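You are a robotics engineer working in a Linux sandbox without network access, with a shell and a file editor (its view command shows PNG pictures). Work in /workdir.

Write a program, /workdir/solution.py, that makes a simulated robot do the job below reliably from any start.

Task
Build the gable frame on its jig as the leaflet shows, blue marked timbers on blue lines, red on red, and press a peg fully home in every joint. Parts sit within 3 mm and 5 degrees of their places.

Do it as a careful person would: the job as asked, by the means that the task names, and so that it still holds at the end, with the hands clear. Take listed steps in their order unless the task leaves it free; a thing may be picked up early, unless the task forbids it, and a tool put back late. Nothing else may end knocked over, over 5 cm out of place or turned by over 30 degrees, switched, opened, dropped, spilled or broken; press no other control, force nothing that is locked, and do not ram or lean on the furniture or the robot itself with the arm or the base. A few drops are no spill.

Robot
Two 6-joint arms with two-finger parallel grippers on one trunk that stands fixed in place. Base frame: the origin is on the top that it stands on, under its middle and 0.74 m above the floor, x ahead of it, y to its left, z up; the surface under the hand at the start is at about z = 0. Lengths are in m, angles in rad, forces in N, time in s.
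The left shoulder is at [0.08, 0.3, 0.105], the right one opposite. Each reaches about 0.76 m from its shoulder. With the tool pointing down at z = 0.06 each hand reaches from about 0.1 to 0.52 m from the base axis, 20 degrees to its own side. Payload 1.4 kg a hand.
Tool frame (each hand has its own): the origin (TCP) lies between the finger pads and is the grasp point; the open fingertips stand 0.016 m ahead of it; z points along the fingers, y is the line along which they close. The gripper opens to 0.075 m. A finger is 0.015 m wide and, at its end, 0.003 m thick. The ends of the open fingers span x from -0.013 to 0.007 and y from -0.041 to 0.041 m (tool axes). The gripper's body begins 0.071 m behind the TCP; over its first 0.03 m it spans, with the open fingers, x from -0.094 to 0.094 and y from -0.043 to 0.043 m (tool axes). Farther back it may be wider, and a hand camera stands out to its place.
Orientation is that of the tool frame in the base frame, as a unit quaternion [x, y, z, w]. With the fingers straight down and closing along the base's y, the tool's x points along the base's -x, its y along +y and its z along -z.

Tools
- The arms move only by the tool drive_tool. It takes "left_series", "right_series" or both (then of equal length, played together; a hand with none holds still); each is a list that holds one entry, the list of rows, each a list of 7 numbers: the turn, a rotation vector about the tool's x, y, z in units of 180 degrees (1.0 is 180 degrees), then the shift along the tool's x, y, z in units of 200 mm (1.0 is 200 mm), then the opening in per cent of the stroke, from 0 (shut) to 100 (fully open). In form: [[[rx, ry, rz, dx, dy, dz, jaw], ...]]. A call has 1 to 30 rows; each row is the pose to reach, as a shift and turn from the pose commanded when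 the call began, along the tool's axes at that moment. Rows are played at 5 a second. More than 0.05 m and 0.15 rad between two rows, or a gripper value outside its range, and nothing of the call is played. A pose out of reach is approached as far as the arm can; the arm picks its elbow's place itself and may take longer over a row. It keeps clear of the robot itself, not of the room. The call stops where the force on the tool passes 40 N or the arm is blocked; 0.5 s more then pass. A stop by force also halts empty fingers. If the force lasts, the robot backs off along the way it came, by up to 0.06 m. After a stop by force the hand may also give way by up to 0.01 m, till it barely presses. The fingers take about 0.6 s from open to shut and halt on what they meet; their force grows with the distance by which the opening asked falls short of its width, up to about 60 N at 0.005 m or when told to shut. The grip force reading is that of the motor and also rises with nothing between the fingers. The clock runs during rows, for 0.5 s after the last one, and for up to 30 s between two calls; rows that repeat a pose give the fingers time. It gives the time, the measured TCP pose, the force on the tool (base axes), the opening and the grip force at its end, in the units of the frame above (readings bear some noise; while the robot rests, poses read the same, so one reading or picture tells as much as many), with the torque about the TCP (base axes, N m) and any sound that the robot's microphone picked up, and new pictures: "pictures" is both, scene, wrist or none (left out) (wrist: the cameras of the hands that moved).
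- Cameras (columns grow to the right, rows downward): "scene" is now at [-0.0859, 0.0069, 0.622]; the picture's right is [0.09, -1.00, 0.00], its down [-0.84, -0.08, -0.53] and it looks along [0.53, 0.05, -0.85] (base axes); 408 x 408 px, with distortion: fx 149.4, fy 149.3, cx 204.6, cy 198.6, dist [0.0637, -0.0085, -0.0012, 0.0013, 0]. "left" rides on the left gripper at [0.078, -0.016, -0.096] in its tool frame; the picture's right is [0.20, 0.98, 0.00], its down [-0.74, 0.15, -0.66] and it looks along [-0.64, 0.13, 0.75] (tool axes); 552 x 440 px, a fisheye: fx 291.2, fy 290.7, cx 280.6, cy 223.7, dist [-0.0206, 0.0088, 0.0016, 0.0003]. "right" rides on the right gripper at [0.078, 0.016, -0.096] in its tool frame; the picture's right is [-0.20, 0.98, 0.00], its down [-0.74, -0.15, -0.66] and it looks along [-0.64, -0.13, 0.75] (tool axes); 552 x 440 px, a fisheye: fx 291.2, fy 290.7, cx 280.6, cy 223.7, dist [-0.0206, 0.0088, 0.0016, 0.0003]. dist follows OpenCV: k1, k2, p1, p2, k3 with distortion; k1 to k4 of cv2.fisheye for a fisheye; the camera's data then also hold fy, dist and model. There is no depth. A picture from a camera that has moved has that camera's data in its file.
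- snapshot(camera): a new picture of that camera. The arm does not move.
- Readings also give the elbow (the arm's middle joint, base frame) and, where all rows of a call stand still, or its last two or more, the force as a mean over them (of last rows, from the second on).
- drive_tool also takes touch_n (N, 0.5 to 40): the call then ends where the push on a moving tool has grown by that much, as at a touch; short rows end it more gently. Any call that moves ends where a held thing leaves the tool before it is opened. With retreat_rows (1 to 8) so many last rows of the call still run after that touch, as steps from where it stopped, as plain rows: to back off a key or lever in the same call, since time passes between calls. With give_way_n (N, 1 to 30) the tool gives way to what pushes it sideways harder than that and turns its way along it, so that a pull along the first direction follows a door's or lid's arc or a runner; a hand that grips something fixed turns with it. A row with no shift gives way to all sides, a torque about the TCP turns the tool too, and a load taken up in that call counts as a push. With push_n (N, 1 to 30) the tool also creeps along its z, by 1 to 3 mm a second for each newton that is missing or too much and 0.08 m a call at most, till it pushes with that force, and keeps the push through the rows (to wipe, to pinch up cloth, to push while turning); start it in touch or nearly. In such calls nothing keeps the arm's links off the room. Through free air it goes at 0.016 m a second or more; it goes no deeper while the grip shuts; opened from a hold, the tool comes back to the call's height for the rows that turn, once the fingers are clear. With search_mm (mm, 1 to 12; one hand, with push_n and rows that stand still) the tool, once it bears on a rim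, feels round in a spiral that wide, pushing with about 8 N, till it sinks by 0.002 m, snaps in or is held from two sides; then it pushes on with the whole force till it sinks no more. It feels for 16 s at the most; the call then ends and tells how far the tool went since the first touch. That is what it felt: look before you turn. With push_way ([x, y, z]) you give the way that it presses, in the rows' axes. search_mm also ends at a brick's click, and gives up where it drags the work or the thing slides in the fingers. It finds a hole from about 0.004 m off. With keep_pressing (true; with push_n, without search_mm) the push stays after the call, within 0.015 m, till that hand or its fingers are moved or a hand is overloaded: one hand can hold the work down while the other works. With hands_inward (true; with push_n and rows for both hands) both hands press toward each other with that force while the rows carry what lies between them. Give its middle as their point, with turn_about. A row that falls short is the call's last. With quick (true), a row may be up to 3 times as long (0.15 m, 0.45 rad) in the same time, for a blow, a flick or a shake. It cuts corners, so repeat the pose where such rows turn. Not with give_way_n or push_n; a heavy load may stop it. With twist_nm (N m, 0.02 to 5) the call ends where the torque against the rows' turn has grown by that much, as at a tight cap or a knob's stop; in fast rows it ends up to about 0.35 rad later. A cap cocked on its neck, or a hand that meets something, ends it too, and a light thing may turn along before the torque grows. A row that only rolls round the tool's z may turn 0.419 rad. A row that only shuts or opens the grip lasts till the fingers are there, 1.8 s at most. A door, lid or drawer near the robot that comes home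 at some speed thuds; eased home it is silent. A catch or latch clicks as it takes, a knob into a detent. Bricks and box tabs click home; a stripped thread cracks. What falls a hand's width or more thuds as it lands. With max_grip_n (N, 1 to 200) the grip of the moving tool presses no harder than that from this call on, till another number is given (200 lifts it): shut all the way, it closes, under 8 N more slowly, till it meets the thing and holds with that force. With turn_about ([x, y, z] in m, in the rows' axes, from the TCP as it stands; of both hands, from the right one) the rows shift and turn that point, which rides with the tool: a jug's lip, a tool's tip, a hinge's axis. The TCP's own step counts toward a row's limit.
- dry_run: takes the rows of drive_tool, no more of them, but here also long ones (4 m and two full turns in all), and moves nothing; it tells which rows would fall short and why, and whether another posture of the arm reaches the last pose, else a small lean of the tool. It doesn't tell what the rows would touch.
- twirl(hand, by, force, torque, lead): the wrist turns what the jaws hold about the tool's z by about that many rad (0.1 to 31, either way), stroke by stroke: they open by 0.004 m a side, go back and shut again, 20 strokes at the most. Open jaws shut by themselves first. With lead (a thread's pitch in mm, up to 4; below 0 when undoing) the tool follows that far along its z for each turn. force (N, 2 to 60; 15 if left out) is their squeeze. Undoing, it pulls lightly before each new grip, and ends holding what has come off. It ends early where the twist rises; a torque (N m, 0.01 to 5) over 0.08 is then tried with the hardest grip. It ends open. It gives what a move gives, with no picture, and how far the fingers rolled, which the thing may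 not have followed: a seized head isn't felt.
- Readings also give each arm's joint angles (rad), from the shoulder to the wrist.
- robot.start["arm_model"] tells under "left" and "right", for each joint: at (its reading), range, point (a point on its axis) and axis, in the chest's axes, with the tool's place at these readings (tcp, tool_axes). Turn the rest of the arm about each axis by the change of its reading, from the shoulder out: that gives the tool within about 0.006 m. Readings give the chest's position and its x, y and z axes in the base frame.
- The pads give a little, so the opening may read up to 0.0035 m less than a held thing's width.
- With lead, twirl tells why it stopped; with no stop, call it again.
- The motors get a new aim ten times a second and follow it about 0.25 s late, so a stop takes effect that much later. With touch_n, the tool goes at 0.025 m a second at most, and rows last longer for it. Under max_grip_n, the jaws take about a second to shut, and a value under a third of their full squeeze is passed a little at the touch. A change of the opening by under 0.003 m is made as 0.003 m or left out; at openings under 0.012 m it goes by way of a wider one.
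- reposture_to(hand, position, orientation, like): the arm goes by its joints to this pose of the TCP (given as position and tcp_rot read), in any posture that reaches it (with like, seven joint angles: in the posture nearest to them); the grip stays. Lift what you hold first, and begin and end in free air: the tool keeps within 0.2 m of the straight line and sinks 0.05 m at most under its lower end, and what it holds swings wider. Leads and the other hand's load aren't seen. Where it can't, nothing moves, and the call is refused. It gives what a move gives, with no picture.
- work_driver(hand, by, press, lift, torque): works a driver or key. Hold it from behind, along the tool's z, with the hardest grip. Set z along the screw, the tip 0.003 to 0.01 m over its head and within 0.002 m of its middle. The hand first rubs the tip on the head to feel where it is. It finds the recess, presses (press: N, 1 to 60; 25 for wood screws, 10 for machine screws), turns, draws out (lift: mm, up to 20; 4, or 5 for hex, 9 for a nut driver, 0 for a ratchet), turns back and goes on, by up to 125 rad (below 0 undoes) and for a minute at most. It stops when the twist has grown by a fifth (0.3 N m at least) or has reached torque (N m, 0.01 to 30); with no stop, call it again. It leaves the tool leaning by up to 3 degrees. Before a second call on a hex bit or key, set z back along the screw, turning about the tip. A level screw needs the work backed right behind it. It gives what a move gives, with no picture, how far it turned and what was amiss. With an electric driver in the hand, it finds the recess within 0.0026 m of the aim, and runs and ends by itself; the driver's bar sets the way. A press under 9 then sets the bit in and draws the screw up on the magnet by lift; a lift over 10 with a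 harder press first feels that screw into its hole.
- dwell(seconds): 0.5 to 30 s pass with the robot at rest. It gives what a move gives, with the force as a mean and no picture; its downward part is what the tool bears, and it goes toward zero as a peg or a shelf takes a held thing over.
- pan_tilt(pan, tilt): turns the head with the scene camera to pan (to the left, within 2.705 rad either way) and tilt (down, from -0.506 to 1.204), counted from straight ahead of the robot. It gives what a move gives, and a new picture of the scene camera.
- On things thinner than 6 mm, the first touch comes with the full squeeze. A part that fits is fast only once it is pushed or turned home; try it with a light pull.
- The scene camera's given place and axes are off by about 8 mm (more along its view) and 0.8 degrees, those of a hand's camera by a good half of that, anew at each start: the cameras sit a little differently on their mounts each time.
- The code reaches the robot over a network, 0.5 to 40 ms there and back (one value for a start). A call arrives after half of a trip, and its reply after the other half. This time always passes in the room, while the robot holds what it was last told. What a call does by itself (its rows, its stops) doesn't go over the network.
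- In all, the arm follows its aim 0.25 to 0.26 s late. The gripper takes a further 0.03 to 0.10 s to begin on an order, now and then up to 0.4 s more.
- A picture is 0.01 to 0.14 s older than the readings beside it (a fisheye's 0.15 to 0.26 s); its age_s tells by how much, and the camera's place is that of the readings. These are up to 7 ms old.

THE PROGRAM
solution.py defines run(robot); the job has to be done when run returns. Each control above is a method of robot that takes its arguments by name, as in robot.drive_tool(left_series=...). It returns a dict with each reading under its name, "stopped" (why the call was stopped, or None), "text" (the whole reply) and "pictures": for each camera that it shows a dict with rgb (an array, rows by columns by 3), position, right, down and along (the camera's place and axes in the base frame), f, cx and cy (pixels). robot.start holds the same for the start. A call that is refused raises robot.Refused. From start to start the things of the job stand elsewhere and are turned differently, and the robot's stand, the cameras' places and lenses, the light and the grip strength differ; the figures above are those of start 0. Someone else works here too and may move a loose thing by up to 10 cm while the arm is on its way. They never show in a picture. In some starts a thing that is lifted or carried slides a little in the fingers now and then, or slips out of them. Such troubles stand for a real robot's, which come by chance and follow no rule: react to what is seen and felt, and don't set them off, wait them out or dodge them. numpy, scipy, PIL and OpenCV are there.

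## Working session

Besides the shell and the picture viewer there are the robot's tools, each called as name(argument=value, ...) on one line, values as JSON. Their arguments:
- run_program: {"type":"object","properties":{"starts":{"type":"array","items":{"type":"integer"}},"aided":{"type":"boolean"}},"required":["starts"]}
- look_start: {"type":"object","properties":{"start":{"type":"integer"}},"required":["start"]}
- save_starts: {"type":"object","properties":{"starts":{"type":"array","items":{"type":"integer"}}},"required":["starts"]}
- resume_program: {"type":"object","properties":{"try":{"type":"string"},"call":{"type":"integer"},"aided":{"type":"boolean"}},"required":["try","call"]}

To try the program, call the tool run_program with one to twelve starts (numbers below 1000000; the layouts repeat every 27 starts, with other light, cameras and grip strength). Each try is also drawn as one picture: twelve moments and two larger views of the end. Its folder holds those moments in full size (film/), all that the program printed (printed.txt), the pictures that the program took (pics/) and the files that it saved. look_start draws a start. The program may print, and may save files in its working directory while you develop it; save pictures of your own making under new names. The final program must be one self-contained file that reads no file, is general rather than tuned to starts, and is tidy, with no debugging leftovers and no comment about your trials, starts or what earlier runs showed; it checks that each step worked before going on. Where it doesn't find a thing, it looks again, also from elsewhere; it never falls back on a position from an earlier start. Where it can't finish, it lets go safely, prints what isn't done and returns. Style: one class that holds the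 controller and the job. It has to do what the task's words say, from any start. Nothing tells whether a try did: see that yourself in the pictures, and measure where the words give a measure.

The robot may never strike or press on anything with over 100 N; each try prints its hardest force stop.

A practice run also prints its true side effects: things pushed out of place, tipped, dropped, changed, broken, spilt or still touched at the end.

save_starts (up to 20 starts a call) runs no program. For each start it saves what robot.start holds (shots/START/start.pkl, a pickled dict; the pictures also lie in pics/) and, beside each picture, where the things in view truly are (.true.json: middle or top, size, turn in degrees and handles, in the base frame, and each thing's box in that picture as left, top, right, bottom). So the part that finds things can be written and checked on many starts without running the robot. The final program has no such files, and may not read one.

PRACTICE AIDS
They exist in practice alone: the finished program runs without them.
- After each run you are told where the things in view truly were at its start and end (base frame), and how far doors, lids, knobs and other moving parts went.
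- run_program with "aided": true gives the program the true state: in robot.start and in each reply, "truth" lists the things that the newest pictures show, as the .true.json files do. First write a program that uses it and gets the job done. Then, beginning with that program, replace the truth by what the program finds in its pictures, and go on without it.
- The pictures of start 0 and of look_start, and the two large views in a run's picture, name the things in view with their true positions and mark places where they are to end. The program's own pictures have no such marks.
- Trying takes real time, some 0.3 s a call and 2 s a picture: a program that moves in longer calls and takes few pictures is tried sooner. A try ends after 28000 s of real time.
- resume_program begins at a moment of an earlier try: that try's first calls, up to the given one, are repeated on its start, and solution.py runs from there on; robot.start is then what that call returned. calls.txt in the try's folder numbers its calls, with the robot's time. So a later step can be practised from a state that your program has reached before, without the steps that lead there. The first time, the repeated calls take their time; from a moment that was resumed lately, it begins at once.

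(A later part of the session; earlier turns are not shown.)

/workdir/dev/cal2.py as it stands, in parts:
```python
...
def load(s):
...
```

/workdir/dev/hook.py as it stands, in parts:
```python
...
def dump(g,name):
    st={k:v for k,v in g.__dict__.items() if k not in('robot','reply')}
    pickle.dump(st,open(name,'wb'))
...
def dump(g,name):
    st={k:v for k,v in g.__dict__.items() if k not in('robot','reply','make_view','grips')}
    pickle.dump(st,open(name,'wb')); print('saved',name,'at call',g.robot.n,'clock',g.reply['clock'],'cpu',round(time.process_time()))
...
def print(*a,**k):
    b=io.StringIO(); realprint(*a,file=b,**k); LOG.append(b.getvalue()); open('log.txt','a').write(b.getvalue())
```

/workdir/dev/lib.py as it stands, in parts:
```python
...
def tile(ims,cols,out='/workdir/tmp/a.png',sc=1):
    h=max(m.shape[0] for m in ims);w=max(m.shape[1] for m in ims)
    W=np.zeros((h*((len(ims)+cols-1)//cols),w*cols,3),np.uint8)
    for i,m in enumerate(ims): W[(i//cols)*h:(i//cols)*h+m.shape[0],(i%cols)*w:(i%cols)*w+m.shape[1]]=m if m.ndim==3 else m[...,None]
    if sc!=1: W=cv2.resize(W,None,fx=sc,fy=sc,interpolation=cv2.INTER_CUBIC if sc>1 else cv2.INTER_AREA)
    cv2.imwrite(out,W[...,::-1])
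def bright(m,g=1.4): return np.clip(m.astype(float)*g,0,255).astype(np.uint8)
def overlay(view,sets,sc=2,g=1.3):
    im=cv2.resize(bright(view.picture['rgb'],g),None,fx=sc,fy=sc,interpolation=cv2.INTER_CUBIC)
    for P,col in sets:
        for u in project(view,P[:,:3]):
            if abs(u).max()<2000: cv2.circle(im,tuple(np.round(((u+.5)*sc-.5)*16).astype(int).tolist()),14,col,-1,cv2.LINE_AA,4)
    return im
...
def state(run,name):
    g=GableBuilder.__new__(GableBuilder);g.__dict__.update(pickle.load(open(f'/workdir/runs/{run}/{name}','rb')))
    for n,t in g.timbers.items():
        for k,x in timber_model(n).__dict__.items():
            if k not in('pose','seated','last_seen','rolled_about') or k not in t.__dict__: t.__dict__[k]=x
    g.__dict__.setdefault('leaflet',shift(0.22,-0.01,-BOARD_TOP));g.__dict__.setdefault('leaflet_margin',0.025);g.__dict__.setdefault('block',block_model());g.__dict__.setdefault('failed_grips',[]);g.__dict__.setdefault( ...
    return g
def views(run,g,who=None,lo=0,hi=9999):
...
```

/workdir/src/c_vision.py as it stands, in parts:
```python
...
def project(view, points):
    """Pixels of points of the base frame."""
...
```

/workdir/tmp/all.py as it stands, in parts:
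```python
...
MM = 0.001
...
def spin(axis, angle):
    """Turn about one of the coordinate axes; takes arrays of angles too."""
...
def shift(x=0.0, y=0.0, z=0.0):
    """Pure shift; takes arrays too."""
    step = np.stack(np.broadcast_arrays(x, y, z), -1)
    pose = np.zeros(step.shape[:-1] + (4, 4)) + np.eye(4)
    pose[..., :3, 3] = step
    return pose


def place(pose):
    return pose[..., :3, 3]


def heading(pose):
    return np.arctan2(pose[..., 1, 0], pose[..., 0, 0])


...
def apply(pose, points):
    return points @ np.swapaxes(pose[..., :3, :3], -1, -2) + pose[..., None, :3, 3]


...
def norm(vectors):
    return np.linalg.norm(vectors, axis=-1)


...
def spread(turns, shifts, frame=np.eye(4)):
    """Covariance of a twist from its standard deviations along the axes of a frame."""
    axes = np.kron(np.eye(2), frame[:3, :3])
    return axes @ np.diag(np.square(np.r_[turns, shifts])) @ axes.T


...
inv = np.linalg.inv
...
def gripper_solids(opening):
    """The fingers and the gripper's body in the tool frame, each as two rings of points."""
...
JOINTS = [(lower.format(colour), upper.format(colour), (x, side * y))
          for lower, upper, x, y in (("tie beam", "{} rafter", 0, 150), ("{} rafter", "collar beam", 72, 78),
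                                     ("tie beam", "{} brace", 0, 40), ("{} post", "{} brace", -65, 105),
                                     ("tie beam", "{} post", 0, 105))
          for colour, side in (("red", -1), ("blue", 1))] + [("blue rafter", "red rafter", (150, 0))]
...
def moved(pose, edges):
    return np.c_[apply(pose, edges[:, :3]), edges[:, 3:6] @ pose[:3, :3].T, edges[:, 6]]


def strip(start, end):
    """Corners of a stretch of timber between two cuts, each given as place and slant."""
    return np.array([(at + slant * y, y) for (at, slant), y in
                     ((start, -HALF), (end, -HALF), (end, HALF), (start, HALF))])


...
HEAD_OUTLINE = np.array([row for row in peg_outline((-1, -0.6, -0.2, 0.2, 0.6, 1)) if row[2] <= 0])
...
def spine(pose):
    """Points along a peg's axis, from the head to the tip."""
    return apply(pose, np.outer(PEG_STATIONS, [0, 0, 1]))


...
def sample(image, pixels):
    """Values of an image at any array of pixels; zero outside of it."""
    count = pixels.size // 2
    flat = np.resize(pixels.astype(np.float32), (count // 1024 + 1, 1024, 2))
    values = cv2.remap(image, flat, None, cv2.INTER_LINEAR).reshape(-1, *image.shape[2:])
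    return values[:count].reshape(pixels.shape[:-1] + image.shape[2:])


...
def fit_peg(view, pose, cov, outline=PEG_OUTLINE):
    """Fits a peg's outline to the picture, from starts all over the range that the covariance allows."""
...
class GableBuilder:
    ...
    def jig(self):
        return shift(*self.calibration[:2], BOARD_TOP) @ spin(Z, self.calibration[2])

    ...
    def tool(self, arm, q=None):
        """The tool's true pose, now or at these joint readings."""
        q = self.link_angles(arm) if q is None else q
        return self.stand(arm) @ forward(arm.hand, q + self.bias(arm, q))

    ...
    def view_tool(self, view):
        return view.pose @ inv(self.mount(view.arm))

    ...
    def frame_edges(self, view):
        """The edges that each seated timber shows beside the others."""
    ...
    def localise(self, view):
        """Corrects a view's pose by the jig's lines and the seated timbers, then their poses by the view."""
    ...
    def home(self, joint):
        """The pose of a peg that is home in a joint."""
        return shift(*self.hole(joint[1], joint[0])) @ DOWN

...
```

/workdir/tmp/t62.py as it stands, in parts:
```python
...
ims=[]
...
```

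View /workdir/tmp/a.png

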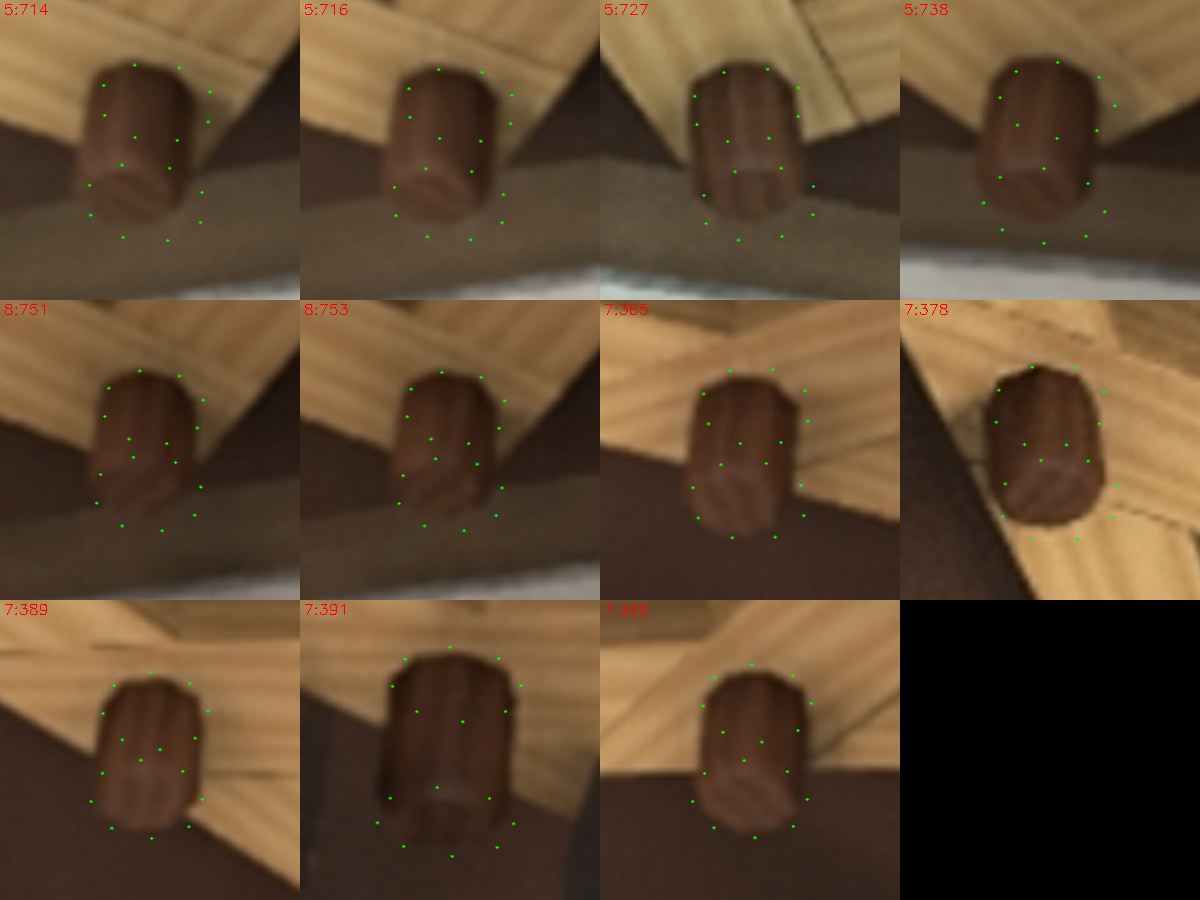

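```bash
cd /workdir; cat > tmp/t93.py <<'E'
exec(open('/workdir/dev/lib.py').read())
import re
out=[]
for run in sorted(glob.glob('runs/039_start*')+glob.glob('runs/040_start*')+glob.glob('runs/036_start*')):
    run=run[5:]; L=open(f'runs/{run}/log.txt').read().split('\n')
    saves=[(int(m.group(2)),m.group(1)) for l in L for m in [re.match(r'saved (\S+) at call (\d+)',l)] if m]
    for i,l in enumerate(L):
        m=re.match(r'  checked (\d+) (\d+) (\S+) (\S+) \[(.*)\]',l)
        if not m: continue
        n=int(m.group(1)); high=float(L[i-2].split()[-1].strip(']')) if 'clearance' in L[i-1] and L[i-2].strip().endswith(']') else np.nan
        st=next((s for c,s in saves if c>=n),None)
        if st is None: continue
        g=state(run,st); g.robot=SimpleNamespace(n=0); v=views(run,g,None,n,n)
        if not v: continue
        v=v[0]; tool=g.view_tool(v); tip=place(tool@shift(z=0.016))
        joint=min(JOINTS,key=lambda j:norm(place(g.home(j))[:2]-tip[:2])); home=place(g.home(joint))
        tz=np.nan
        T=v.truth or []; T=T.get('things',T) if isinstance(T,dict) else T
        tie=[t for t in T if 'tie' in t['name']]
        if tie:
            c=np.array(tie[0]['centre']); want=c[:2]+np.array(joint[2])*MM
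            ps=[t for t in T if t['name']=='oak peg' and norm(np.array(t['centre'][:2])-want)<0.006]
            if ps: tz=ps[0]['centre'][2]*1e3
        out.append((run,st,n,joint,high,int(m.group(2)),float(m.group(3)),float(m.group(5).split()[-1]),tz))
pickle.dump(out,open('tmp/checks.pkl','wb'))
A=np.array([o[4:] for o in out]); print(len(A),np.isfinite(A[:,4]).sum())
print('high pct',np.nanpercentile(A[:,0],[0,5,25,50,75,95,100]),'share<.6',(A[:,2]<.6).mean())
for tz in np.unique(A[np.isfinite(A[:,4]),4]):
    m=A[:,4]==tz; print(tz,m.sum(),'high',np.nanpercentile(A[m,0],[0,50,100]) if np.isfinite(A[m,0]).any() else None,'fit z',np.percentile(A[m,3],[0,10,50,90,100]))
for o in out:
    if o[4]>1.8 or (o[6]>=.6 and o[7]>1.2): print(o[0],o[2],o[3][2],o[4:])
E
python3 tmp/t93.py 2>&1 | tail -40
```

```text
Traceback (most recent call last):
  File "/workdir/tmp/t93.py", line 10, in <module>
    n=int(m.group(1)); high=float(L[i-2].split()[-1].strip(']')) if 'clearance' in L[i-1] and L[i-2].strip().endswith(']') else np.nan
                            ~~~~~^^^^^^^^^^^^^^^^^^^^^^^^^^^^^^^
ValueError: could not convert string to float: ''
```

```bash
cd /workdir; sed -i "s/float(L\[i-2\].split()\[-1\].strip('\]'))/float(L[i-2].strip(' ]').split()[-1])/" tmp/t93.py; python3 tmp/t93.py 2>&1 | tail -40
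```

```text
229 177
high pct [-5.1 -2.7 -1.3 -0.3  0.1  0.6 10.2] share<.6 0.07860262008733625
30.0 173 high [-5.1 -0.2  1.8] fit z [-1.8 -0.6  0.   1.2  8. ]
31.0 1 high [10.2 10.2 10.2] fit z [1.1 1.1 1.1 1.1 1.1]
39.0 3 high [-3.8 -1.3  1.2] fit z [-8.3  -6.64  0.    4.4   5.5 ]
036_start13 592 (0, -105) (-2.9, 16, 0.76, 2.0, nan)
036_start14 658 (0, -105) (-2.9, 18, 0.86, 1.3, 30.0)
036_start2 526 (0, -105) (0.1, 18, 0.86, 1.3, 30.0)
036_start2 585 (0, 105) (-1.3, 15, 0.71, 1.3, 30.0)
039_start0 378 (72, -78) (nan, 15, 0.71, 1.4, 30.0)
039_start0 389 (72, -78) (1.1, 16, 0.76, 1.3, 30.0)
039_start0 652 (0, -105) (0.2, 18, 0.86, 1.4, 30.0)
040_start4 748 (0, -105) (0.1, 18, 0.86, 1.4, 30.0)
040_start7 470 (72, -78) (10.2, 20, 0.95, 1.1, 31.0)
040_start8 600 (0, -105) (0.4, 16, 0.76, 1.9, 30.0)
040_start8 666 (0, 105) (-0.2, 18, 0.86, 2.3, 30.0)
040_start8 668 (0, 105) (nan, 18, 0.86, 2.3, 30.0)
040_start8 678 (0, 105) (1.8, 19, 0.9, 2.2, 30.0)
040_start8 680 (0, 105) (nan, 17, 0.81, 2.3, 30.0)
040_start8 690 (0, 105) (1.2, 19, 0.9, 2.0, 30.0)
```

```bash
cd /workdir; python3 - <<'E'
import pickle
for o in pickle.load(open('tmp/checks.pkl','rb')):
    if o[8]>30.5 or o[4]<-3.5: print(o[0],o[2],o[3][2],o[4:])
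E
awk '/missed the peg 405/,/saved p1/' runs/040_start7/log.txt | grep -v saved | cut -c1-140 | head -60
```

```text
036_start13 363 (72, -78) (1.2, 7, 0.33, 0.0, 39.0)
036_start3 585 (0, 105) (-4.8, 20, 0.95, -0.0, 30.0)
039_start0 343 (72, -78) (-3.8, 4, 0.19, 5.5, 39.0)
039_start0 345 (72, -78) (nan, 5, 0.24, -8.3, 39.0)
039_start14 611 (0, 40) (-5.1, 21, 1.0, 0.2, 30.0)
040_start7 470 (72, -78) (10.2, 20, 0.95, 1.1, 31.0)
040_start8 794 (150, 0) (-3.9, 20, 0.95, -1.3, 30.0)
TROUBLE the fingers missed the peg 405
peg 407 -16.2 right 0.013 True [450.04    5.244  32.937] [0.389 0.    0.921] None
TROUBLE the jig is not where it was 410
peg 412 -16.0 right 0.013 True [450.04    5.244  32.937] [ 0.389 -0.     0.921] None
  checked 414 0 0.0 0.0 [ 0.  0. 16.]
TROUBLE a peg is not in its joint 414
peg 421 2.5 right 0.008 True [ 356.436 -135.49    10.938] [0.825 0.    0.565] None
TROUBLE a peg has moved 424
peg 430 2.0 right 0.008 True [ 357.073 -134.292   11.684] [ 0.955  0.    -0.296] None
    descended [-1.  -0.6  0.5]
   picked 436 0.88 0.0065
   joint ('red rafter', 'collar beam', (72, -78)) 0.4 2.6 nominal [ 8.908  0.    40.616]
   across 444 0 0.0 [-0.3  0.  -4.5]
    measured 0 0.0 [ 8.9  0.  40.6]
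     448 [-3.7  0.1 39.6]
    measured 0 0.0 [ 8.9  0.  40.6]
     449 [ 0.5  3.1 20.2]
    measured 1 0.09 [ 8.9  0.  40.6]
     450 [-0.9  0.2 20.8]
     453 [-2.9  2.6 11.4]
    tip [0.001 0.006 0.198]
   entered 0 [ 7.   0.5 44.3]
     455 [-3.3  0.2  8.7]
   ! 459 drive_tool stopped in row 6 (left hand): the arm was blocked; the commanded pose is now the measured one []
     461 [ -6.2 -10.2   8.5]
   ! 465 drive_tool stopped in row 6 (left hand): the arm was blocked; the commanded pose is now the measured one []
     467 [  9.8 -11.3  10.2]
  clearance 7.472414386077118
  checked 470 20 0.95 0.89 [ 0.  -0.   1.1]
peg 470 6.7 right 0.013 False [ 571.066 -142.308    6.5  ] [-0.9    0.     0.435] None
    descended [-0.8  1.2 -0.6]
   picked 477 0.94 0.0112
peg 483 0.9 right 0.008 True [ 439.893 -173.146    6.5  ] [-0.989  0.     0.149] None
    descended [-0.6  0.4 -0.9]
   picked 489 0.97 0.0065
   joint ('blue rafter', 'collar beam', (72, 78)) 0.26 1.1 nominal [ 5.133  0.    40.932]
   across 496 11 1.0 [-2.4 -0.   0.3]
    measured 9 0.82 [ 2.8  0.7 41.8]
     500 [-0.  -1.2 37.6]
    measured 11 1.0 [ 2.8  0.6 41.8]
     501 [-0.6  0.4 23.6]
     504 [-2.5 -0.3 17.3]
    tip [1. 1. 1.]
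    measured 10 0.91 [ 3.7  0.6 40.4]
     505 [-3.9  0.5 34.9]
    measured 8 0.73 [ 3.6  0.5 40.3]
     506 [-1.4  0.8 21.4]
    measured 11 1.0 [ 3.6  0.5 40.3]
     507 [ 2.4 -1.4 24.8]
    measured 11 1.0 [ 3.7  0.5 40.3]
     508 [ 1.8 -0.5 26.6]
    measured 10 0.91 [ 3.7  0.5 40.3]
     509 [ 0.7 -0.6 24.9]
     512 [0.5 0.1 4.5]
    tip [0. 0. 0.]
   entered 1 [ 4.   0.5 39.8]
     514 [-0.1  0.1 -0.1]
  clearance 3.5193809841274764
  checked 517 20 0.95 0.92 [ 0.   0.1 -0.3]
peg 517 6.9 right 0.008 False [ 501.126 -140.453    6.5  ] [-0.955  0.     0.296] None
```

```bash
cd /workdir; cat tmp/t62.py; ls runs/040_start7/v | awk '$1>"0398" && $1<"0471"' | tr '\n' ' '; cat > tmp/t94.py <<'E'
exec(open('/workdir/dev/lib.py').read())
run=sys.argv[1]; ims=[]
for n in sys.argv[2].split(','):
    d=pickle.load(open(f'runs/{run}/v/{int(n):04d}.pkl','rb')); im=bright(cv2.imdecode(d['png'],1),1.2).copy()
    cv2.putText(im,f"{n} {d['hand']} {d['who'][-4]} w{d['width']*1e3:.1f}",(3,16),0,.6,(255,0,0),2); ims.append(im)
tile(ims,3,sc=float(sys.argv[3]) if len(sys.argv)>3 else .75)
E
python3 tmp/t94.py 040_start7 401,402,410,414,423,444,448,453,467
```

```text
exec(open('/workdir/dev/lib.py').read())
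ims=[]
for spec in sys.argv[1:]:
    run,ns=spec.split(':');g=state(run,'survey.pkl')
    for n in map(int,ns.split(',')):
      for v in views(run,g,None,n,n):
        im=overlay(v,[],1,1.5);cv2.putText(im,f'{run[9:]}:{v.n} {v.hand[0]}',(5,20),0,.7,(255,255,0),2);ims.append(im)
tile(ims,3)
0399.pkl 0400.pkl 0401.pkl 0410.pkl 0414.pkl 0419.pkl 0421.pkl 0424.pkl 0428.pkl 0430.pkl 0432.pkl 0433.pkl 0439.pkl 0441.pkl 0444.pkl 0448.pkl 0449.pkl 0450.pkl 0453.pkl 0455.pkl 0461.pkl 0467.pkl 0470.pkl Traceback (most recent call last):
  File "/workdir/tmp/t94.py", line 4, in <module>
    d=pickle.load(open(f'runs/{run}/v/{int(n):04d}.pkl','rb')); im=bright(cv2.imdecode(d['png'],1),1.2).copy()
                  ~~~~^^^^^^^^^^^^^^^^^^^^^^^^^^^^^^^^^^^^^^^
FileNotFoundError: [Errno 2] No such file or directory: 'runs/040_start7/v/0402.pkl'
```

```bash
cd /workdir; python3 tmp/t94.py 040_start7 399,401,410,414,433,444,448,453,470
```

```text
(no output)
```

View /workdir/tmp/a.png

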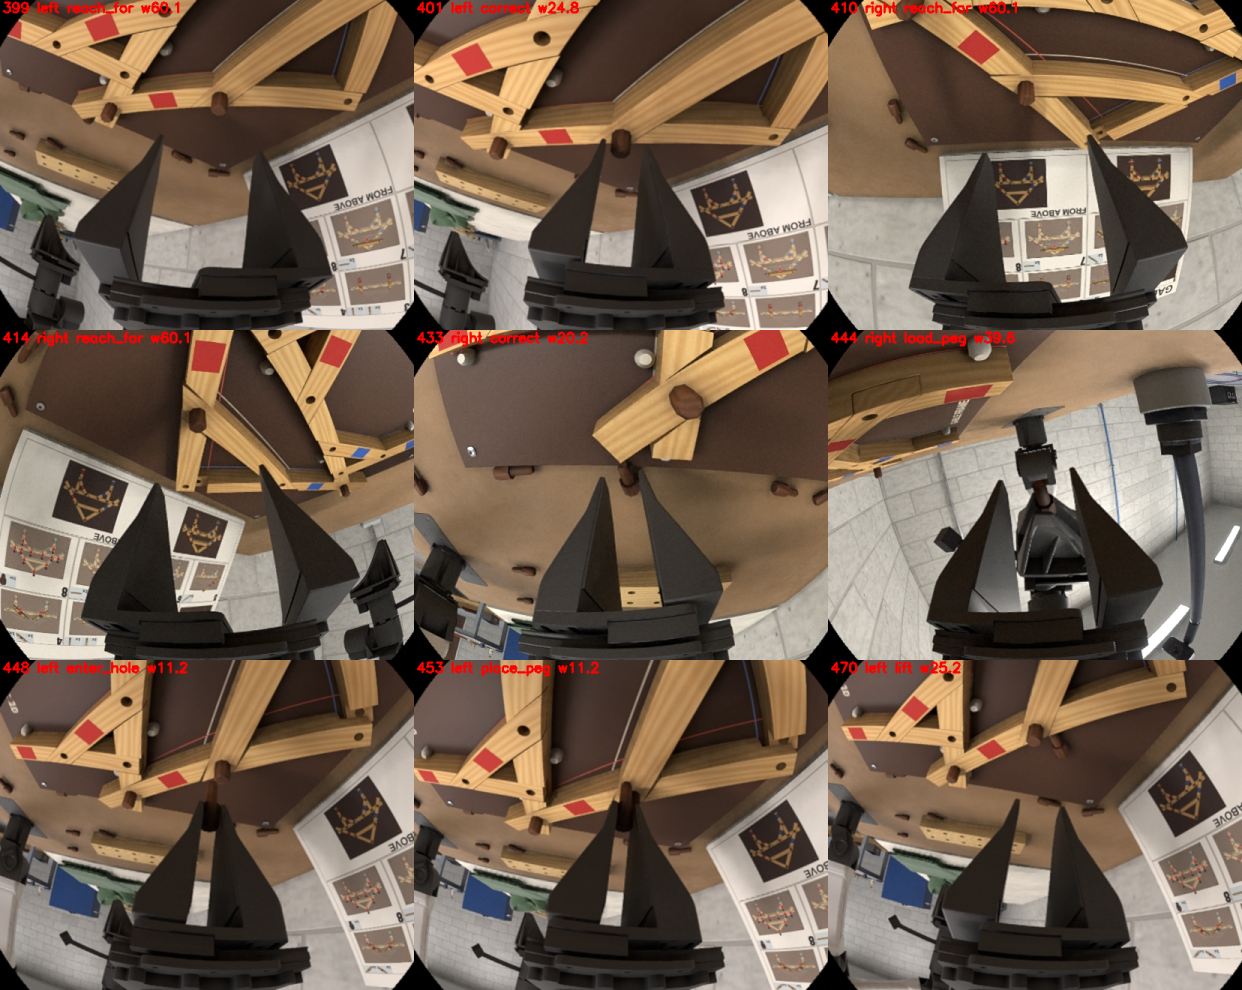

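```bash
cd /workdir; cat > tmp/t95.py <<'E'
exec(open('/workdir/dev/lib.py').read())
run='040_start7'; ims=[]
for n,st in ((401,'trouble405.pkl'),(410,'trouble405.pkl'),(414,'trouble410.pkl'),(378,'trouble373.pkl')):
    g=state(run,st); g.robot=SimpleNamespace(n=0); v=views(run,g,None,n,n)[0]
    E=np.vstack(list(g.frame_edges(v).values())+[moved(g.jig,g.lines)])
    print(n,v.q,v.aim-v.q,np.sqrt(np.diag(v.cov)),v.picture.get('age_s'))
    fing=apply(g.view_tool(v),np.vstack(gripper_solids(v.width)[1:]))
    ims.append(overlay(v,[(E,(0,255,0)),(fing,(0,200,255))],1.3,1.1))
tile(ims,2)
E
python3 tmp/t95.py
```

```text
401 [-0.627  0.648  1.23   0.913 -0.157  0.441] [ 0.004  0.017 -0.002  0.001  0.004 -0.006] [0.002 0.003 0.002 0.001 0.001 0.001] 0.175
410 [ 0.67   0.729  0.914  1.185 -0.147  0.38 ] [ 0.009 -0.004  0.012 -0.011  0.002  0.004] [0.003 0.003 0.002 0.001 0.001 0.001] 0.193
414 [ 0.615  0.74   0.896  1.204  0.182 -0.419] [ 0.003 -0.009  0.018 -0.003  0.009 -0.003] [0.003 0.003 0.002 0.001 0.001 0.001] 0.188
378 [ 0.648  0.703  0.94   1.154  0.027 -0.025] [ 0.007  0.001  0.    -0.002  0.003  0.002] [0.003 0.003 0.002 0.001 0.001 0.001] 0.182
```

View /workdir/tmp/a.png

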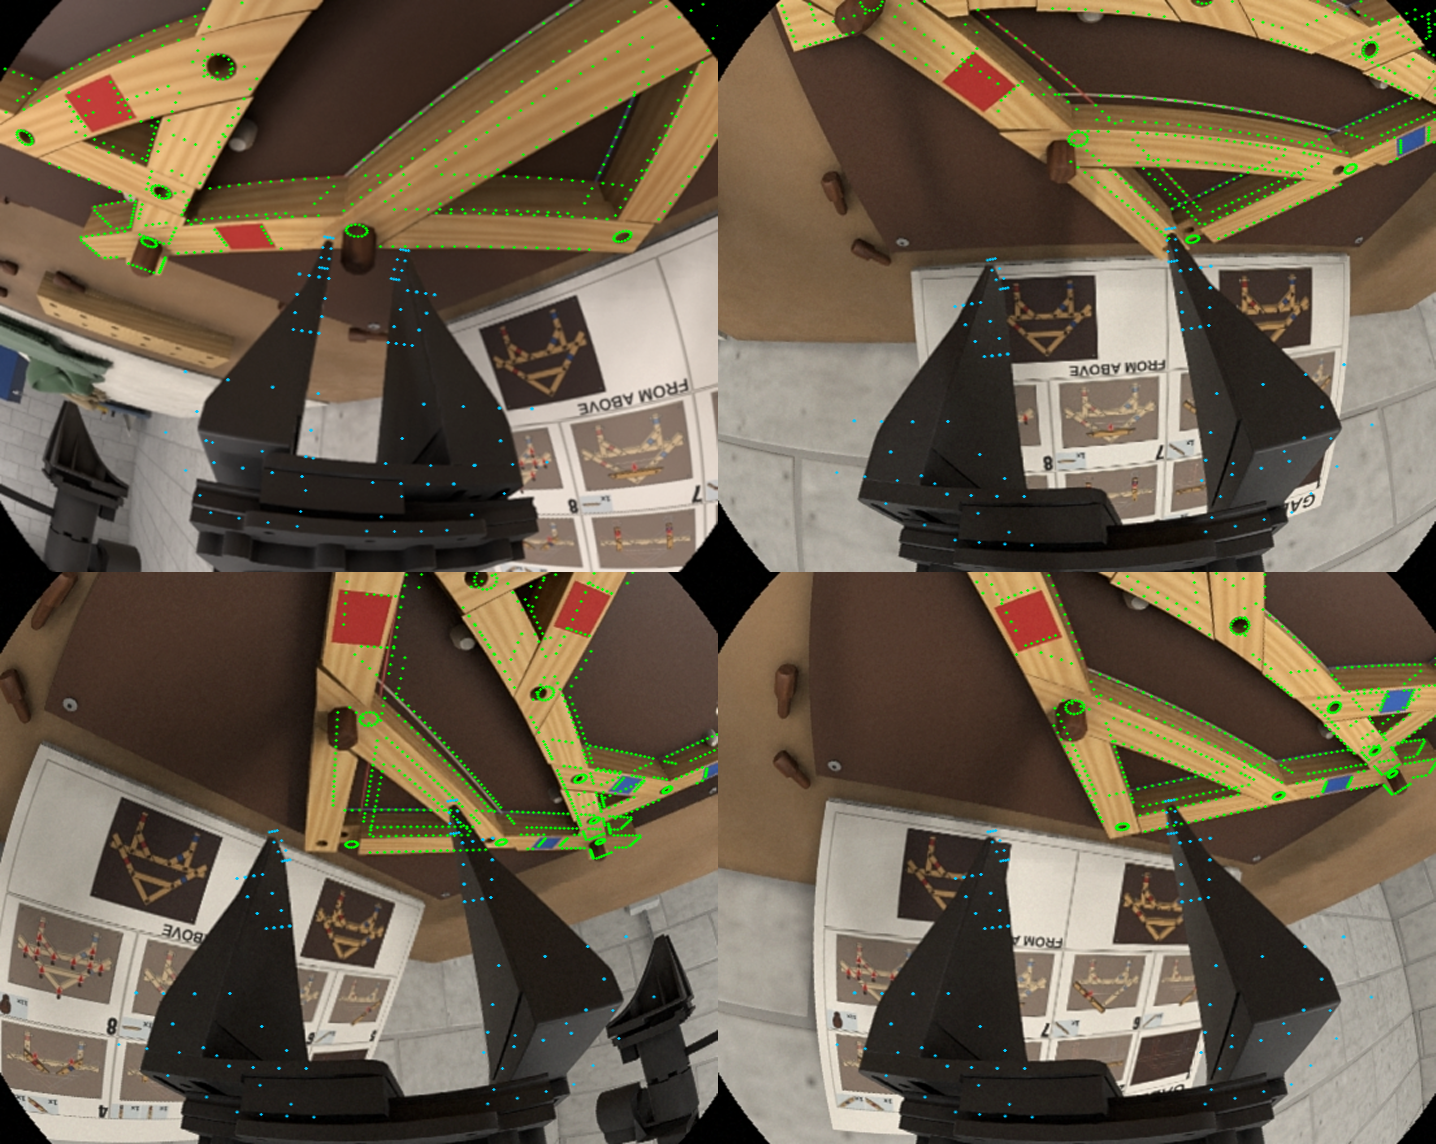

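```bash
cd /workdir; cat > tmp/t96.py <<'E'
exec(open('/workdir/dev/lib.py').read())
run='040_start7'
for n in (362,365,378,389,399,400,401,410,414,448,470):
    d=pickle.load(open(f'runs/{run}/v/{n:04d}.pkl','rb')); T=d['truth']; T=T.get('things',T) if isinstance(T,dict) else T
    print(n,[(t['name'][:12],np.round(np.array(t['centre'])*1e3).tolist(),t.get('turn'),t.get('tilt')) for t in T if t['name'] in('collar beam','red marked rafter') or (t['name']=='oak peg' and norm(np.array(t['centre'][:2])-(.44,0))<.02)])
for st in ('p0.pkl','trouble373.pkl','trouble384.pkl','trouble395.pkl','trouble405.pkl','trouble410.pkl','trouble414.pkl','p1.pkl','p2.pkl','p3.pkl','p4.pkl'):
    g=state(run,st); print(st,[(n,np.round((place(inv(g.jig@t.seat)@t.pose)*1e3)[:2],1).tolist(),round(heading(inv(g.jig@t.seat)@t.pose),3)) for n,t in g.timbers.items() if n in('collar beam','red rafter','blue rafter','tie beam')])
E
python3 tmp/t96.py
```

```text
362 [('collar beam', [441.0, 81.0, 22.0], None, 0), ('red marked r', [430.0, -7.0, 22.0], None, 0), ('oak peg', [440.0, 3.0, 30.0], None, 1)]
365 [('collar beam', [441.0, 81.0, 22.0], None, 0), ('red marked r', [430.0, -7.0, 22.0], None, 0), ('oak peg', [440.0, 3.0, 30.0], None, 1)]
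378 [('collar beam', [442.0, 81.0, 22.0], None, 0), ('red marked r', [432.0, -7.0, 22.0], None, 0), ('oak peg', [442.0, 3.0, 30.0], None, 0)]
389 [('collar beam', [442.0, 81.0, 22.0], None, 0), ('red marked r', [432.0, -7.0, 22.0], None, 0), ('oak peg', [442.0, 3.0, 30.0], None, 0)]
399 [('collar beam', [442.0, 81.0, 22.0], None, 0), ('red marked r', [432.0, -7.0, 22.0], None, 0), ('oak peg', [442.0, 3.0, 30.0], None, 1)]
400 [('collar beam', [442.0, 81.0, 22.0], None, 0), ('red marked r', [432.0, -7.0, 22.0], None, 0), ('oak peg', [442.0, 3.0, 30.0], None, 1)]
401 [('collar beam', [442.0, 81.0, 22.0], None, 0), ('red marked r', [432.0, -7.0, 22.0], None, 0), ('oak peg', [442.0, 3.0, 30.0], None, 1)]
410 [('collar beam', [445.0, 74.0, 22.0], None, 0), ('red marked r', [436.0, -13.0, 22.0], None, 0), ('oak peg', [447.0, -4.0, 30.0], None, 1)]
414 [('collar beam', [445.0, 74.0, 22.0], None, 0), ('red marked r', [436.0, -13.0, 22.0], None, 0), ('oak peg', [447.0, -4.0, 30.0], None, 1)]
448 [('collar beam', [445.0, 74.0, 22.0], None, 0), ('red marked r', [436.0, -13.0, 22.0], None, 0), ('oak peg', [447.0, -4.0, 30.0], None, 1), ('oak peg', [438.0, 4.0, 77.0], None, 1)]
470 [('collar beam', [441.0, 81.0, 22.0], None, 0), ('red marked r', [431.0, -7.0, 22.0], None, 0), ('oak peg', [440.0, 3.0, 31.0], None, 1)]
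p0.pkl [('tie beam', [0.5, 0.8], np.float64(-0.002)), ('blue rafter', [-0.4, -0.4], np.float64(0.006)), ('red rafter', [-0.1, 0.9], np.float64(-0.005)), ('collar beam', [2.4, 0.9], np.float64(-0.001))]
trouble373.pkl [('tie beam', [0.4, 0.5], np.float64(-0.002)), ('blue rafter', [-0.6, 0.4], np.float64(0.01)), ('red rafter', [-0.2, 1.0], np.float64(0.002)), ('collar beam', [2.0, 0.9], np.float64(-0.006))]
trouble384.pkl [('tie beam', [0.4, 0.4], np.float64(0.001)), ('blue rafter', [-0.6, 0.4], np.float64(0.01)), ('red rafter', [0.8, 1.0], np.float64(-0.002)), ('collar beam', [2.0, 0.6], np.float64(-0.004))]
trouble395.pkl [('tie beam', [1.5, 0.4], np.float64(0.002)), ('blue rafter', [-0.6, 0.4], np.float64(0.008)), ('red rafter', [0.9, 0.9], np.float64(0.0)), ('collar beam', [1.3, 0.5], np.float64(-0.003))]
trouble405.pkl [('tie beam', [1.5, 0.4], np.float64(0.002)), ('blue rafter', [-0.6, 0.4], np.float64(0.012)), ('red rafter', [0.7, 0.8], np.float64(0.004)), ('collar beam', [1.3, 0.7], np.float64(0.0))]
trouble410.pkl [('tie beam', [1.5, 0.4], np.float64(0.002)), ('blue rafter', [-0.6, 0.4], np.float64(0.012)), ('red rafter', [0.7, 0.8], np.float64(0.004)), ('collar beam', [1.3, 0.7], np.float64(0.0))]
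trouble414.pkl [('tie beam', [1.5, 0.3], np.float64(0.001)), ('blue rafter', [-0.6, 0.4], np.float64(0.012)), ('red rafter', [0.1, -1.2], np.float64(0.002)), ('collar beam', [1.3, 0.7], np.float64(0.0))]
p1.pkl [('tie beam', [0.0, 0.7], np.float64(0.001)), ('blue rafter', [-0.6, 0.3], np.float64(0.009)), ('red rafter', [-0.2, 0.9], np.float64(-0.005)), ('collar beam', [2.4, 0.9], np.float64(-0.001))]
p2.pkl [('tie beam', [1.4, 0.0], np.float64(-0.005)), ('blue rafter', [-0.6, 0.4], np.float64(0.012)), ('red rafter', [0.1, -0.1], np.float64(-0.001)), ('collar beam', [1.3, 0.7], np.float64(0.0))]
p3.pkl [('tie beam', [0.1, 0.4], np.float64(0.001)), ('blue rafter', [-0.7, -0.0], np.float64(0.004)), ('red rafter', [0.2, 0.2], np.float64(-0.002)), ('collar beam', [0.3, 0.7], np.float64(-0.001))]
p4.pkl [('tie beam', [0.1, 0.5], np.float64(-0.001)), ('blue rafter', [-0.6, 0.0], np.float64(0.004)), ('red rafter', [0.2, 0.5], np.float64(-0.003)), ('collar beam', [0.3, 0.7], np.float64(0.0))]
```

```bash
cd /workdir; cat > tmp/t97.py <<'E'
exec(open('/workdir/dev/lib.py').read())
for run,st,ns in (('040_start7','trouble395.pkl',(390,391)),('040_start7','trouble405.pkl',(400,401)),('040_start8','p7.pkl',(669,670,681,682)),('040_start5','trouble733.pkl',(728,729))):
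    g=state(run,st); g.robot=SimpleNamespace(n=0)
    for n in ns:
        v=views(run,g,None,n,n)
        if not v: print('no',n); continue
        v=g.localise(v[0]); T=g.view_tool(v); joint=min(JOINTS,key=lambda j:norm(place(g.home(j))[:2]-place(T@shift(z=.016))[:2]))
        H=inv(T)@g.home(joint); print(run,n,joint[2],'head centre rel. fingertip, tool axes',(apply(H,np.array([[0,0,-.008]]))[0]-(0,0,.016))*1e3,'axis',H[:3,2],'tip z',place(T@shift(z=.016))[2]*1e3-32,v.width)
E
python3 tmp/t97.py; sed -n 399,410p runs/040_start7/calls.txt
```

```text
040_start7 390 (72, -78) head centre rel. fingertip, tool axes [ 2.63  -1.081 16.237] axis [ 0.382 -0.003  0.924] tip z 24.01431533099943 0.0248
040_start7 391 (72, -78) head centre rel. fingertip, tool axes [-0.224  0.222  3.174] axis [ 0.386 -0.002  0.923] tip z 10.842141398897233 0.0248
040_start7 400 (72, -78) head centre rel. fingertip, tool axes [ 9.209 -0.105 21.75 ] axis [ 0.397 -0.003  0.918] tip z 31.618999719682435 0.0248
040_start7 401 (72, -78) head centre rel. fingertip, tool axes [ 0.535 -2.171  3.376] axis [ 0.396 -0.005  0.918] tip z 11.322351104549945 0.0248
040_start8 669 (0, 105) head centre rel. fingertip, tool axes [ 2.543 -0.36  19.02 ] axis [0.243 0.    0.97 ] tip z 27.067710068901697 0.025
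040_start8 670 (0, 105) head centre rel. fingertip, tool axes [-1.222 -0.646  1.537] axis [0.254 0.    0.967] tip z 9.17457306946951 0.025
040_start8 681 (0, 105) head centre rel. fingertip, tool axes [ 6.938  0.32  21.599] axis [0.264 0.003 0.964] tip z 30.663788331129844 0.025
040_start8 682 (0, 105) head centre rel. fingertip, tool axes [-1.459  0.337  1.72 ] axis [0.254 0.003 0.967] tip z 9.293028992891614 0.025
040_start5 728 (150, 0) head centre rel. fingertip, tool axes [ 2.011 -0.18  13.979] axis [0.507 0.004 0.862] tip z 21.066391454253655 0.0245
040_start5 729 (150, 0) head centre rel. fingertip, tool axes [ 3.19  -1.567  5.396] axis [ 0.527 -0.007  0.85 ] tip z 14.277503192368584 0.0245
399 847.1 s drive_tool
400 849.4 s drive_tool
401 851.7 s drive_tool
402 853.5 s drive_tool
403 854.7 s drive_tool
404 856.2 s drive_tool
405 858.3 s drive_tool
406 859.7 s drive_tool
407 861.0 s drive_tool
408 865.9 s drive_tool
409 869.2 s drive_tool
410 870.2 s drive_tool
```

```bash
cd /workdir
sed -n '/^def peg_outline/,/^PEG_OUTLINE/p' src/b_parts.py; sed -n '/^def silhouette/,/^def fit_peg/p;/^def find_edges/,/^def fit_edges/p;/^def channels/,/^def tints/p' src/c_vision.py; grep -n -A8 "^JOINTS" src/b_parts.py
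cat > tmp/t98.py <<'E'
exec(open('/workdir/dev/lib.py').read())
C=pickle.load(open('tmp/checks.pkl','rb')); out=[]
for o in C:
    run,st,n,joint=o[:4]; g=state(run,st); g.robot=SimpleNamespace(n=0); v=views(run,g,None,n,n)[0]
    try: g.localise(v)
    except Trouble: continue
    home=g.home(joint); c=project(v,place(home)[None])[0].round().astype(int)
    out.append((o,SimpleNamespace(picture=v.picture,pose=v.pose,free=v.free,oak=v.oak.astype(np.float16)),home))
pickle.dump(out,open('tmp/checkviews.pkl','wb')); print(len(out))
E
python3 tmp/t98.py; ls -la tmp/checkviews.pkl
```

```text
def peg_outline(shoulder):
    """Edge points of a peg's silhouette as rows of place and direction: across, in depth, and along the peg.

    The head's shoulder has its points at the given angles."""
    rows = [(side * radius, 0, z * MM, 0, 0, side) for side in (1, -1)
            for radius, stations in ((HEAD_RADIUS, range(-13, 0, 3)), (SHANK_RADIUS, range(6, 16, 3))) for z in stations]
    for z, radius, way, angles in ((-HEAD, HEAD_RADIUS - MM, -1, (-0.8, -0.4, 0, 0.4, 0.8)),
                                   (0, HEAD_RADIUS - 0.2 * MM, 1, shoulder), (SHANK, TIP_RADIUS, 1, (-0.6, 0, 0.6))):
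        rows += [(radius * np.sin(a), way * radius * np.cos(a), z, -way * np.cos(a), np.sin(a), 0) for a in angles]
    return np.array(rows)


PEG_OUTLINE, PEG_STATIONS = peg_outline((-1, 1)), np.linspace(-HEAD, SHANK - 2 * MM, 12)
def channels(rgb):
    """One value for each kind of edge: red, white and blue lines, and pale wood."""
    red, green, blue = np.moveaxis(rgb, -1, 0)
    return np.stack([red, green, blue, (red + green) / 2])


def tints(rgb):
def find_edges(view, edges, radius):
    """Looks across each edge point for its edge: gives pixels, normals and contrasts."""
    pixels = project(view, edges[:, :3])
    along = unit(project(view, edges[:, :3] + MM * edges[:, 3:6]) - pixels)
    normal = np.c_[along[:, 1], -along[:, 0]]
    offsets = np.arange(-radius - 4, radius + 4.1, 0.5)
    grid = (pixels[:, None, None] + normal[:, None, None] * offsets[:, None, None]
            + along[:, None, None] * np.array([[-1.5], [0], [1.5]]))
    taps = np.arange(-8, 9) / 2
    ridge = (1 - (taps / 1.6)**2) * np.exp(-(taps / 1.6)**2 / 2)
    response = np.zeros((len(edges), len(offsets) - 16), np.float32)
    for channel in np.unique(edges[:, 6]).astype(int):
        rows = edges[:, 6] == channel
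        kernel = ridge - ridge.mean() if channel < WOOD else taps * np.exp(-taps**2 / 1.5)
        values = channels(colours(view, grid[rows]).mean(2))
        if channel == OAK:  # in the gripper's shadow, a peg is merely dark
            profiles = [sample(view.oak, grid[rows]).mean(2) / 2, -np.log(values[WOOD] + 8) / 3, *values[:WOOD]]
        else:
            profiles = [values[channel] / (values[channel].max(1, keepdims=True) + 10)]
            if channel == WOOD:  # before white paper, wood is the darker one
                profiles.append(-np.maximum(values[BLUE] - 100, 0) / 400)
        steps = np.array([cv2.filter2D(profile, -1, kernel[None] / kernel[kernel > 0].sum()) for profile in profiles])
        if channel == OAK:  # tint and darkness tell a peg's edge from others; the plain colours place it best
            likely = np.clip(cv2.dilate(steps[:2].max(0), np.ones((1, 5))) / 0.08 - 0.3, 0, 1)
            steps = [likely * np.linalg.norm(steps[2:], axis=0) / (values[WOOD].max(1, keepdims=True) + 40)]
        response[rows] = np.max(steps, 0)[:, 8:-8]
    offsets = offsets[9:-9]
    before, middle, after = response[:, :-2], response[:, 1:-1], response[:, 2:]
    peaks = middle * (middle >= before) * (middle >= after)
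    best = np.arange(len(edges)), (peaks * np.exp(-(offsets / radius)**2)).argmax(1)
    fine = (before[best] - after[best]) / np.minimum(before[best] - 2 * middle[best] + after[best], -1e-6) / 4
    return pixels + normal * (offsets[best[1]] + np.clip(fine, -0.5, 0.5))[:, None], normal, peaks[best]


def fit_edges(view, edges, free, pivot, cov, radii=(8, 4, 2.5, 2.5)):
def silhouette(view, poses, outline=PEG_OUTLINE):
    """The edge points of a peg's outline as the camera sees it, for one pose or many."""
    along, ray = poses[..., :3, 2], unit(place(poses) - place(view.pose))
    across = unit(np.cross(ray, along))
    depth = np.cross(across, along) * np.where((along * ray).sum(-1, keepdims=True) > 0, 1, -1)
    axes = np.stack([across, depth, along], -2)
    points = outline[:, :3] @ axes + place(poses)[..., None, :]
    return np.concatenate([points, outline[:, 3:] @ axes, np.full_like(points[..., :1], OAK)], -1)


def fit_peg(view, pose, cov, outline=PEG_OUTLINE):
32:JOINTS = [(lower.format(colour), upper.format(colour), (x, side * y))
33-          for lower, upper, x, y in (("tie beam", "{} rafter", 0, 150), ("{} rafter", "collar beam", 72, 78),
34-                                     ("tie beam", "{} brace", 0, 40), ("{} post", "{} brace", -65, 105),
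35-                                     ("tie beam", "{} post", 0, 105))
36-          for colour, side in (("red", -1), ("blue", 1))] + [("blue rafter", "red rafter", (150, 0))]
37-
38-
39-def trace(corners, z, channel, skip=()):
40-    """Edge points round a polygon, as rows of place, direction and picture channel.
229
-rw-r--r-- 1 agent agent 333947056 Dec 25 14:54 tmp/checkviews.pkl
```

```bash
cd /workdir; cat > tmp/t99.py <<'E'
exec(open('/workdir/dev/lib.py').read())
V=pickle.load(open('tmp/checkviews.pkl','rb'))
for o,v,h in V: v.oak=v.oak.astype(np.float32)
tz=np.array([o[8] for o,_,_ in V])
for side,z0 in ((.2,4),(.7,4),(1.0,4),(1.5,4)):
    R=[]
    for o,v,home in V:
        ray=place(home)-place(v.pose); ax=spin(Z,np.arctan2(ray[1],ray[0]))
        fit=fit_peg(v,shift(z=z0*MM)@home,spread([.005]*3,[.2*MM,side*MM,5*MM],ax),HEAD_OUTLINE)
        R.append((fit.count,fit.share,*((place(fit.pose)-place(home))@ax[:3,:3]*1e3)[1:],sample(v.oak,project(v,spine(home)[:5])).mean()))
    R=np.array(R); m=tz!=39; ok=R[:,1]>=.6
    print(side,'unclear',(~ok&m).sum(),'share pct',np.percentile(R[m,1],[2,10,50]),'z',np.percentile(R[m&ok,3],[0,5,50,90,97,100]),'>1.2:',(R[m&ok,3]>1.2).sum(),'side',np.percentile(abs(R[m&ok,2]),[50,90,100]))
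    print('    out:',R[tz==39].round(2).tolist())
    if side==1.0: print([(V[i][0][0],V[i][0][2],R[i].round(2).tolist()) for i in np.where(~ok&m)[0]])
E
python3 tmp/t99.py
```

```text
0.2 unclear 13 share pct [0.333 0.762 0.905] z [-1.802 -0.784 -0.034  1.014  1.768  2.204] >1.2: 12 side [0.061 0.128 0.159]
    out: [[8.0, 0.38, -0.02, 2.61, 1.0], [5.0, 0.24, 0.03, 3.87, 0.93], [4.0, 0.19, 0.03, 2.43, 0.89]]
0.7 unclear 1 share pct [0.762 0.81  0.952] z [-1.976 -1.034 -0.063  0.891  1.619  2.268] >1.2: 13 side [0.196 0.498 1.869]
    out: [[18.0, 0.86, 1.21, 8.0, 1.0], [17.0, 0.81, 2.91, 5.44, 0.93], [18.0, 0.86, 2.88, 5.5, 0.89]]
1.0 unclear 1 share pct [0.762 0.81  0.952] z [-1.853 -0.937 -0.068  0.979  1.679  2.269] >1.2: 14 side [0.152 0.499 1.862]
    out: [[18.0, 0.86, 1.3, 8.0, 1.0], [18.0, 0.86, 2.99, 5.57, 0.93], [19.0, 0.9, 2.97, 5.6, 0.89]]
[('040_start7', 414, [0.0, 0.0, 0.21, 13.65, 0.0])]
1.5 unclear 1 share pct [0.762 0.81  0.952] z [-1.924 -0.93  -0.111  0.98   1.666  2.273] >1.2: 13 side [0.169 0.468 1.894]
    out: [[18.0, 0.86, 1.36, 8.0, 1.0], [18.0, 0.86, 3.08, 5.5, 0.93], [19.0, 0.9, 3.02, 5.52, 0.89]]
```

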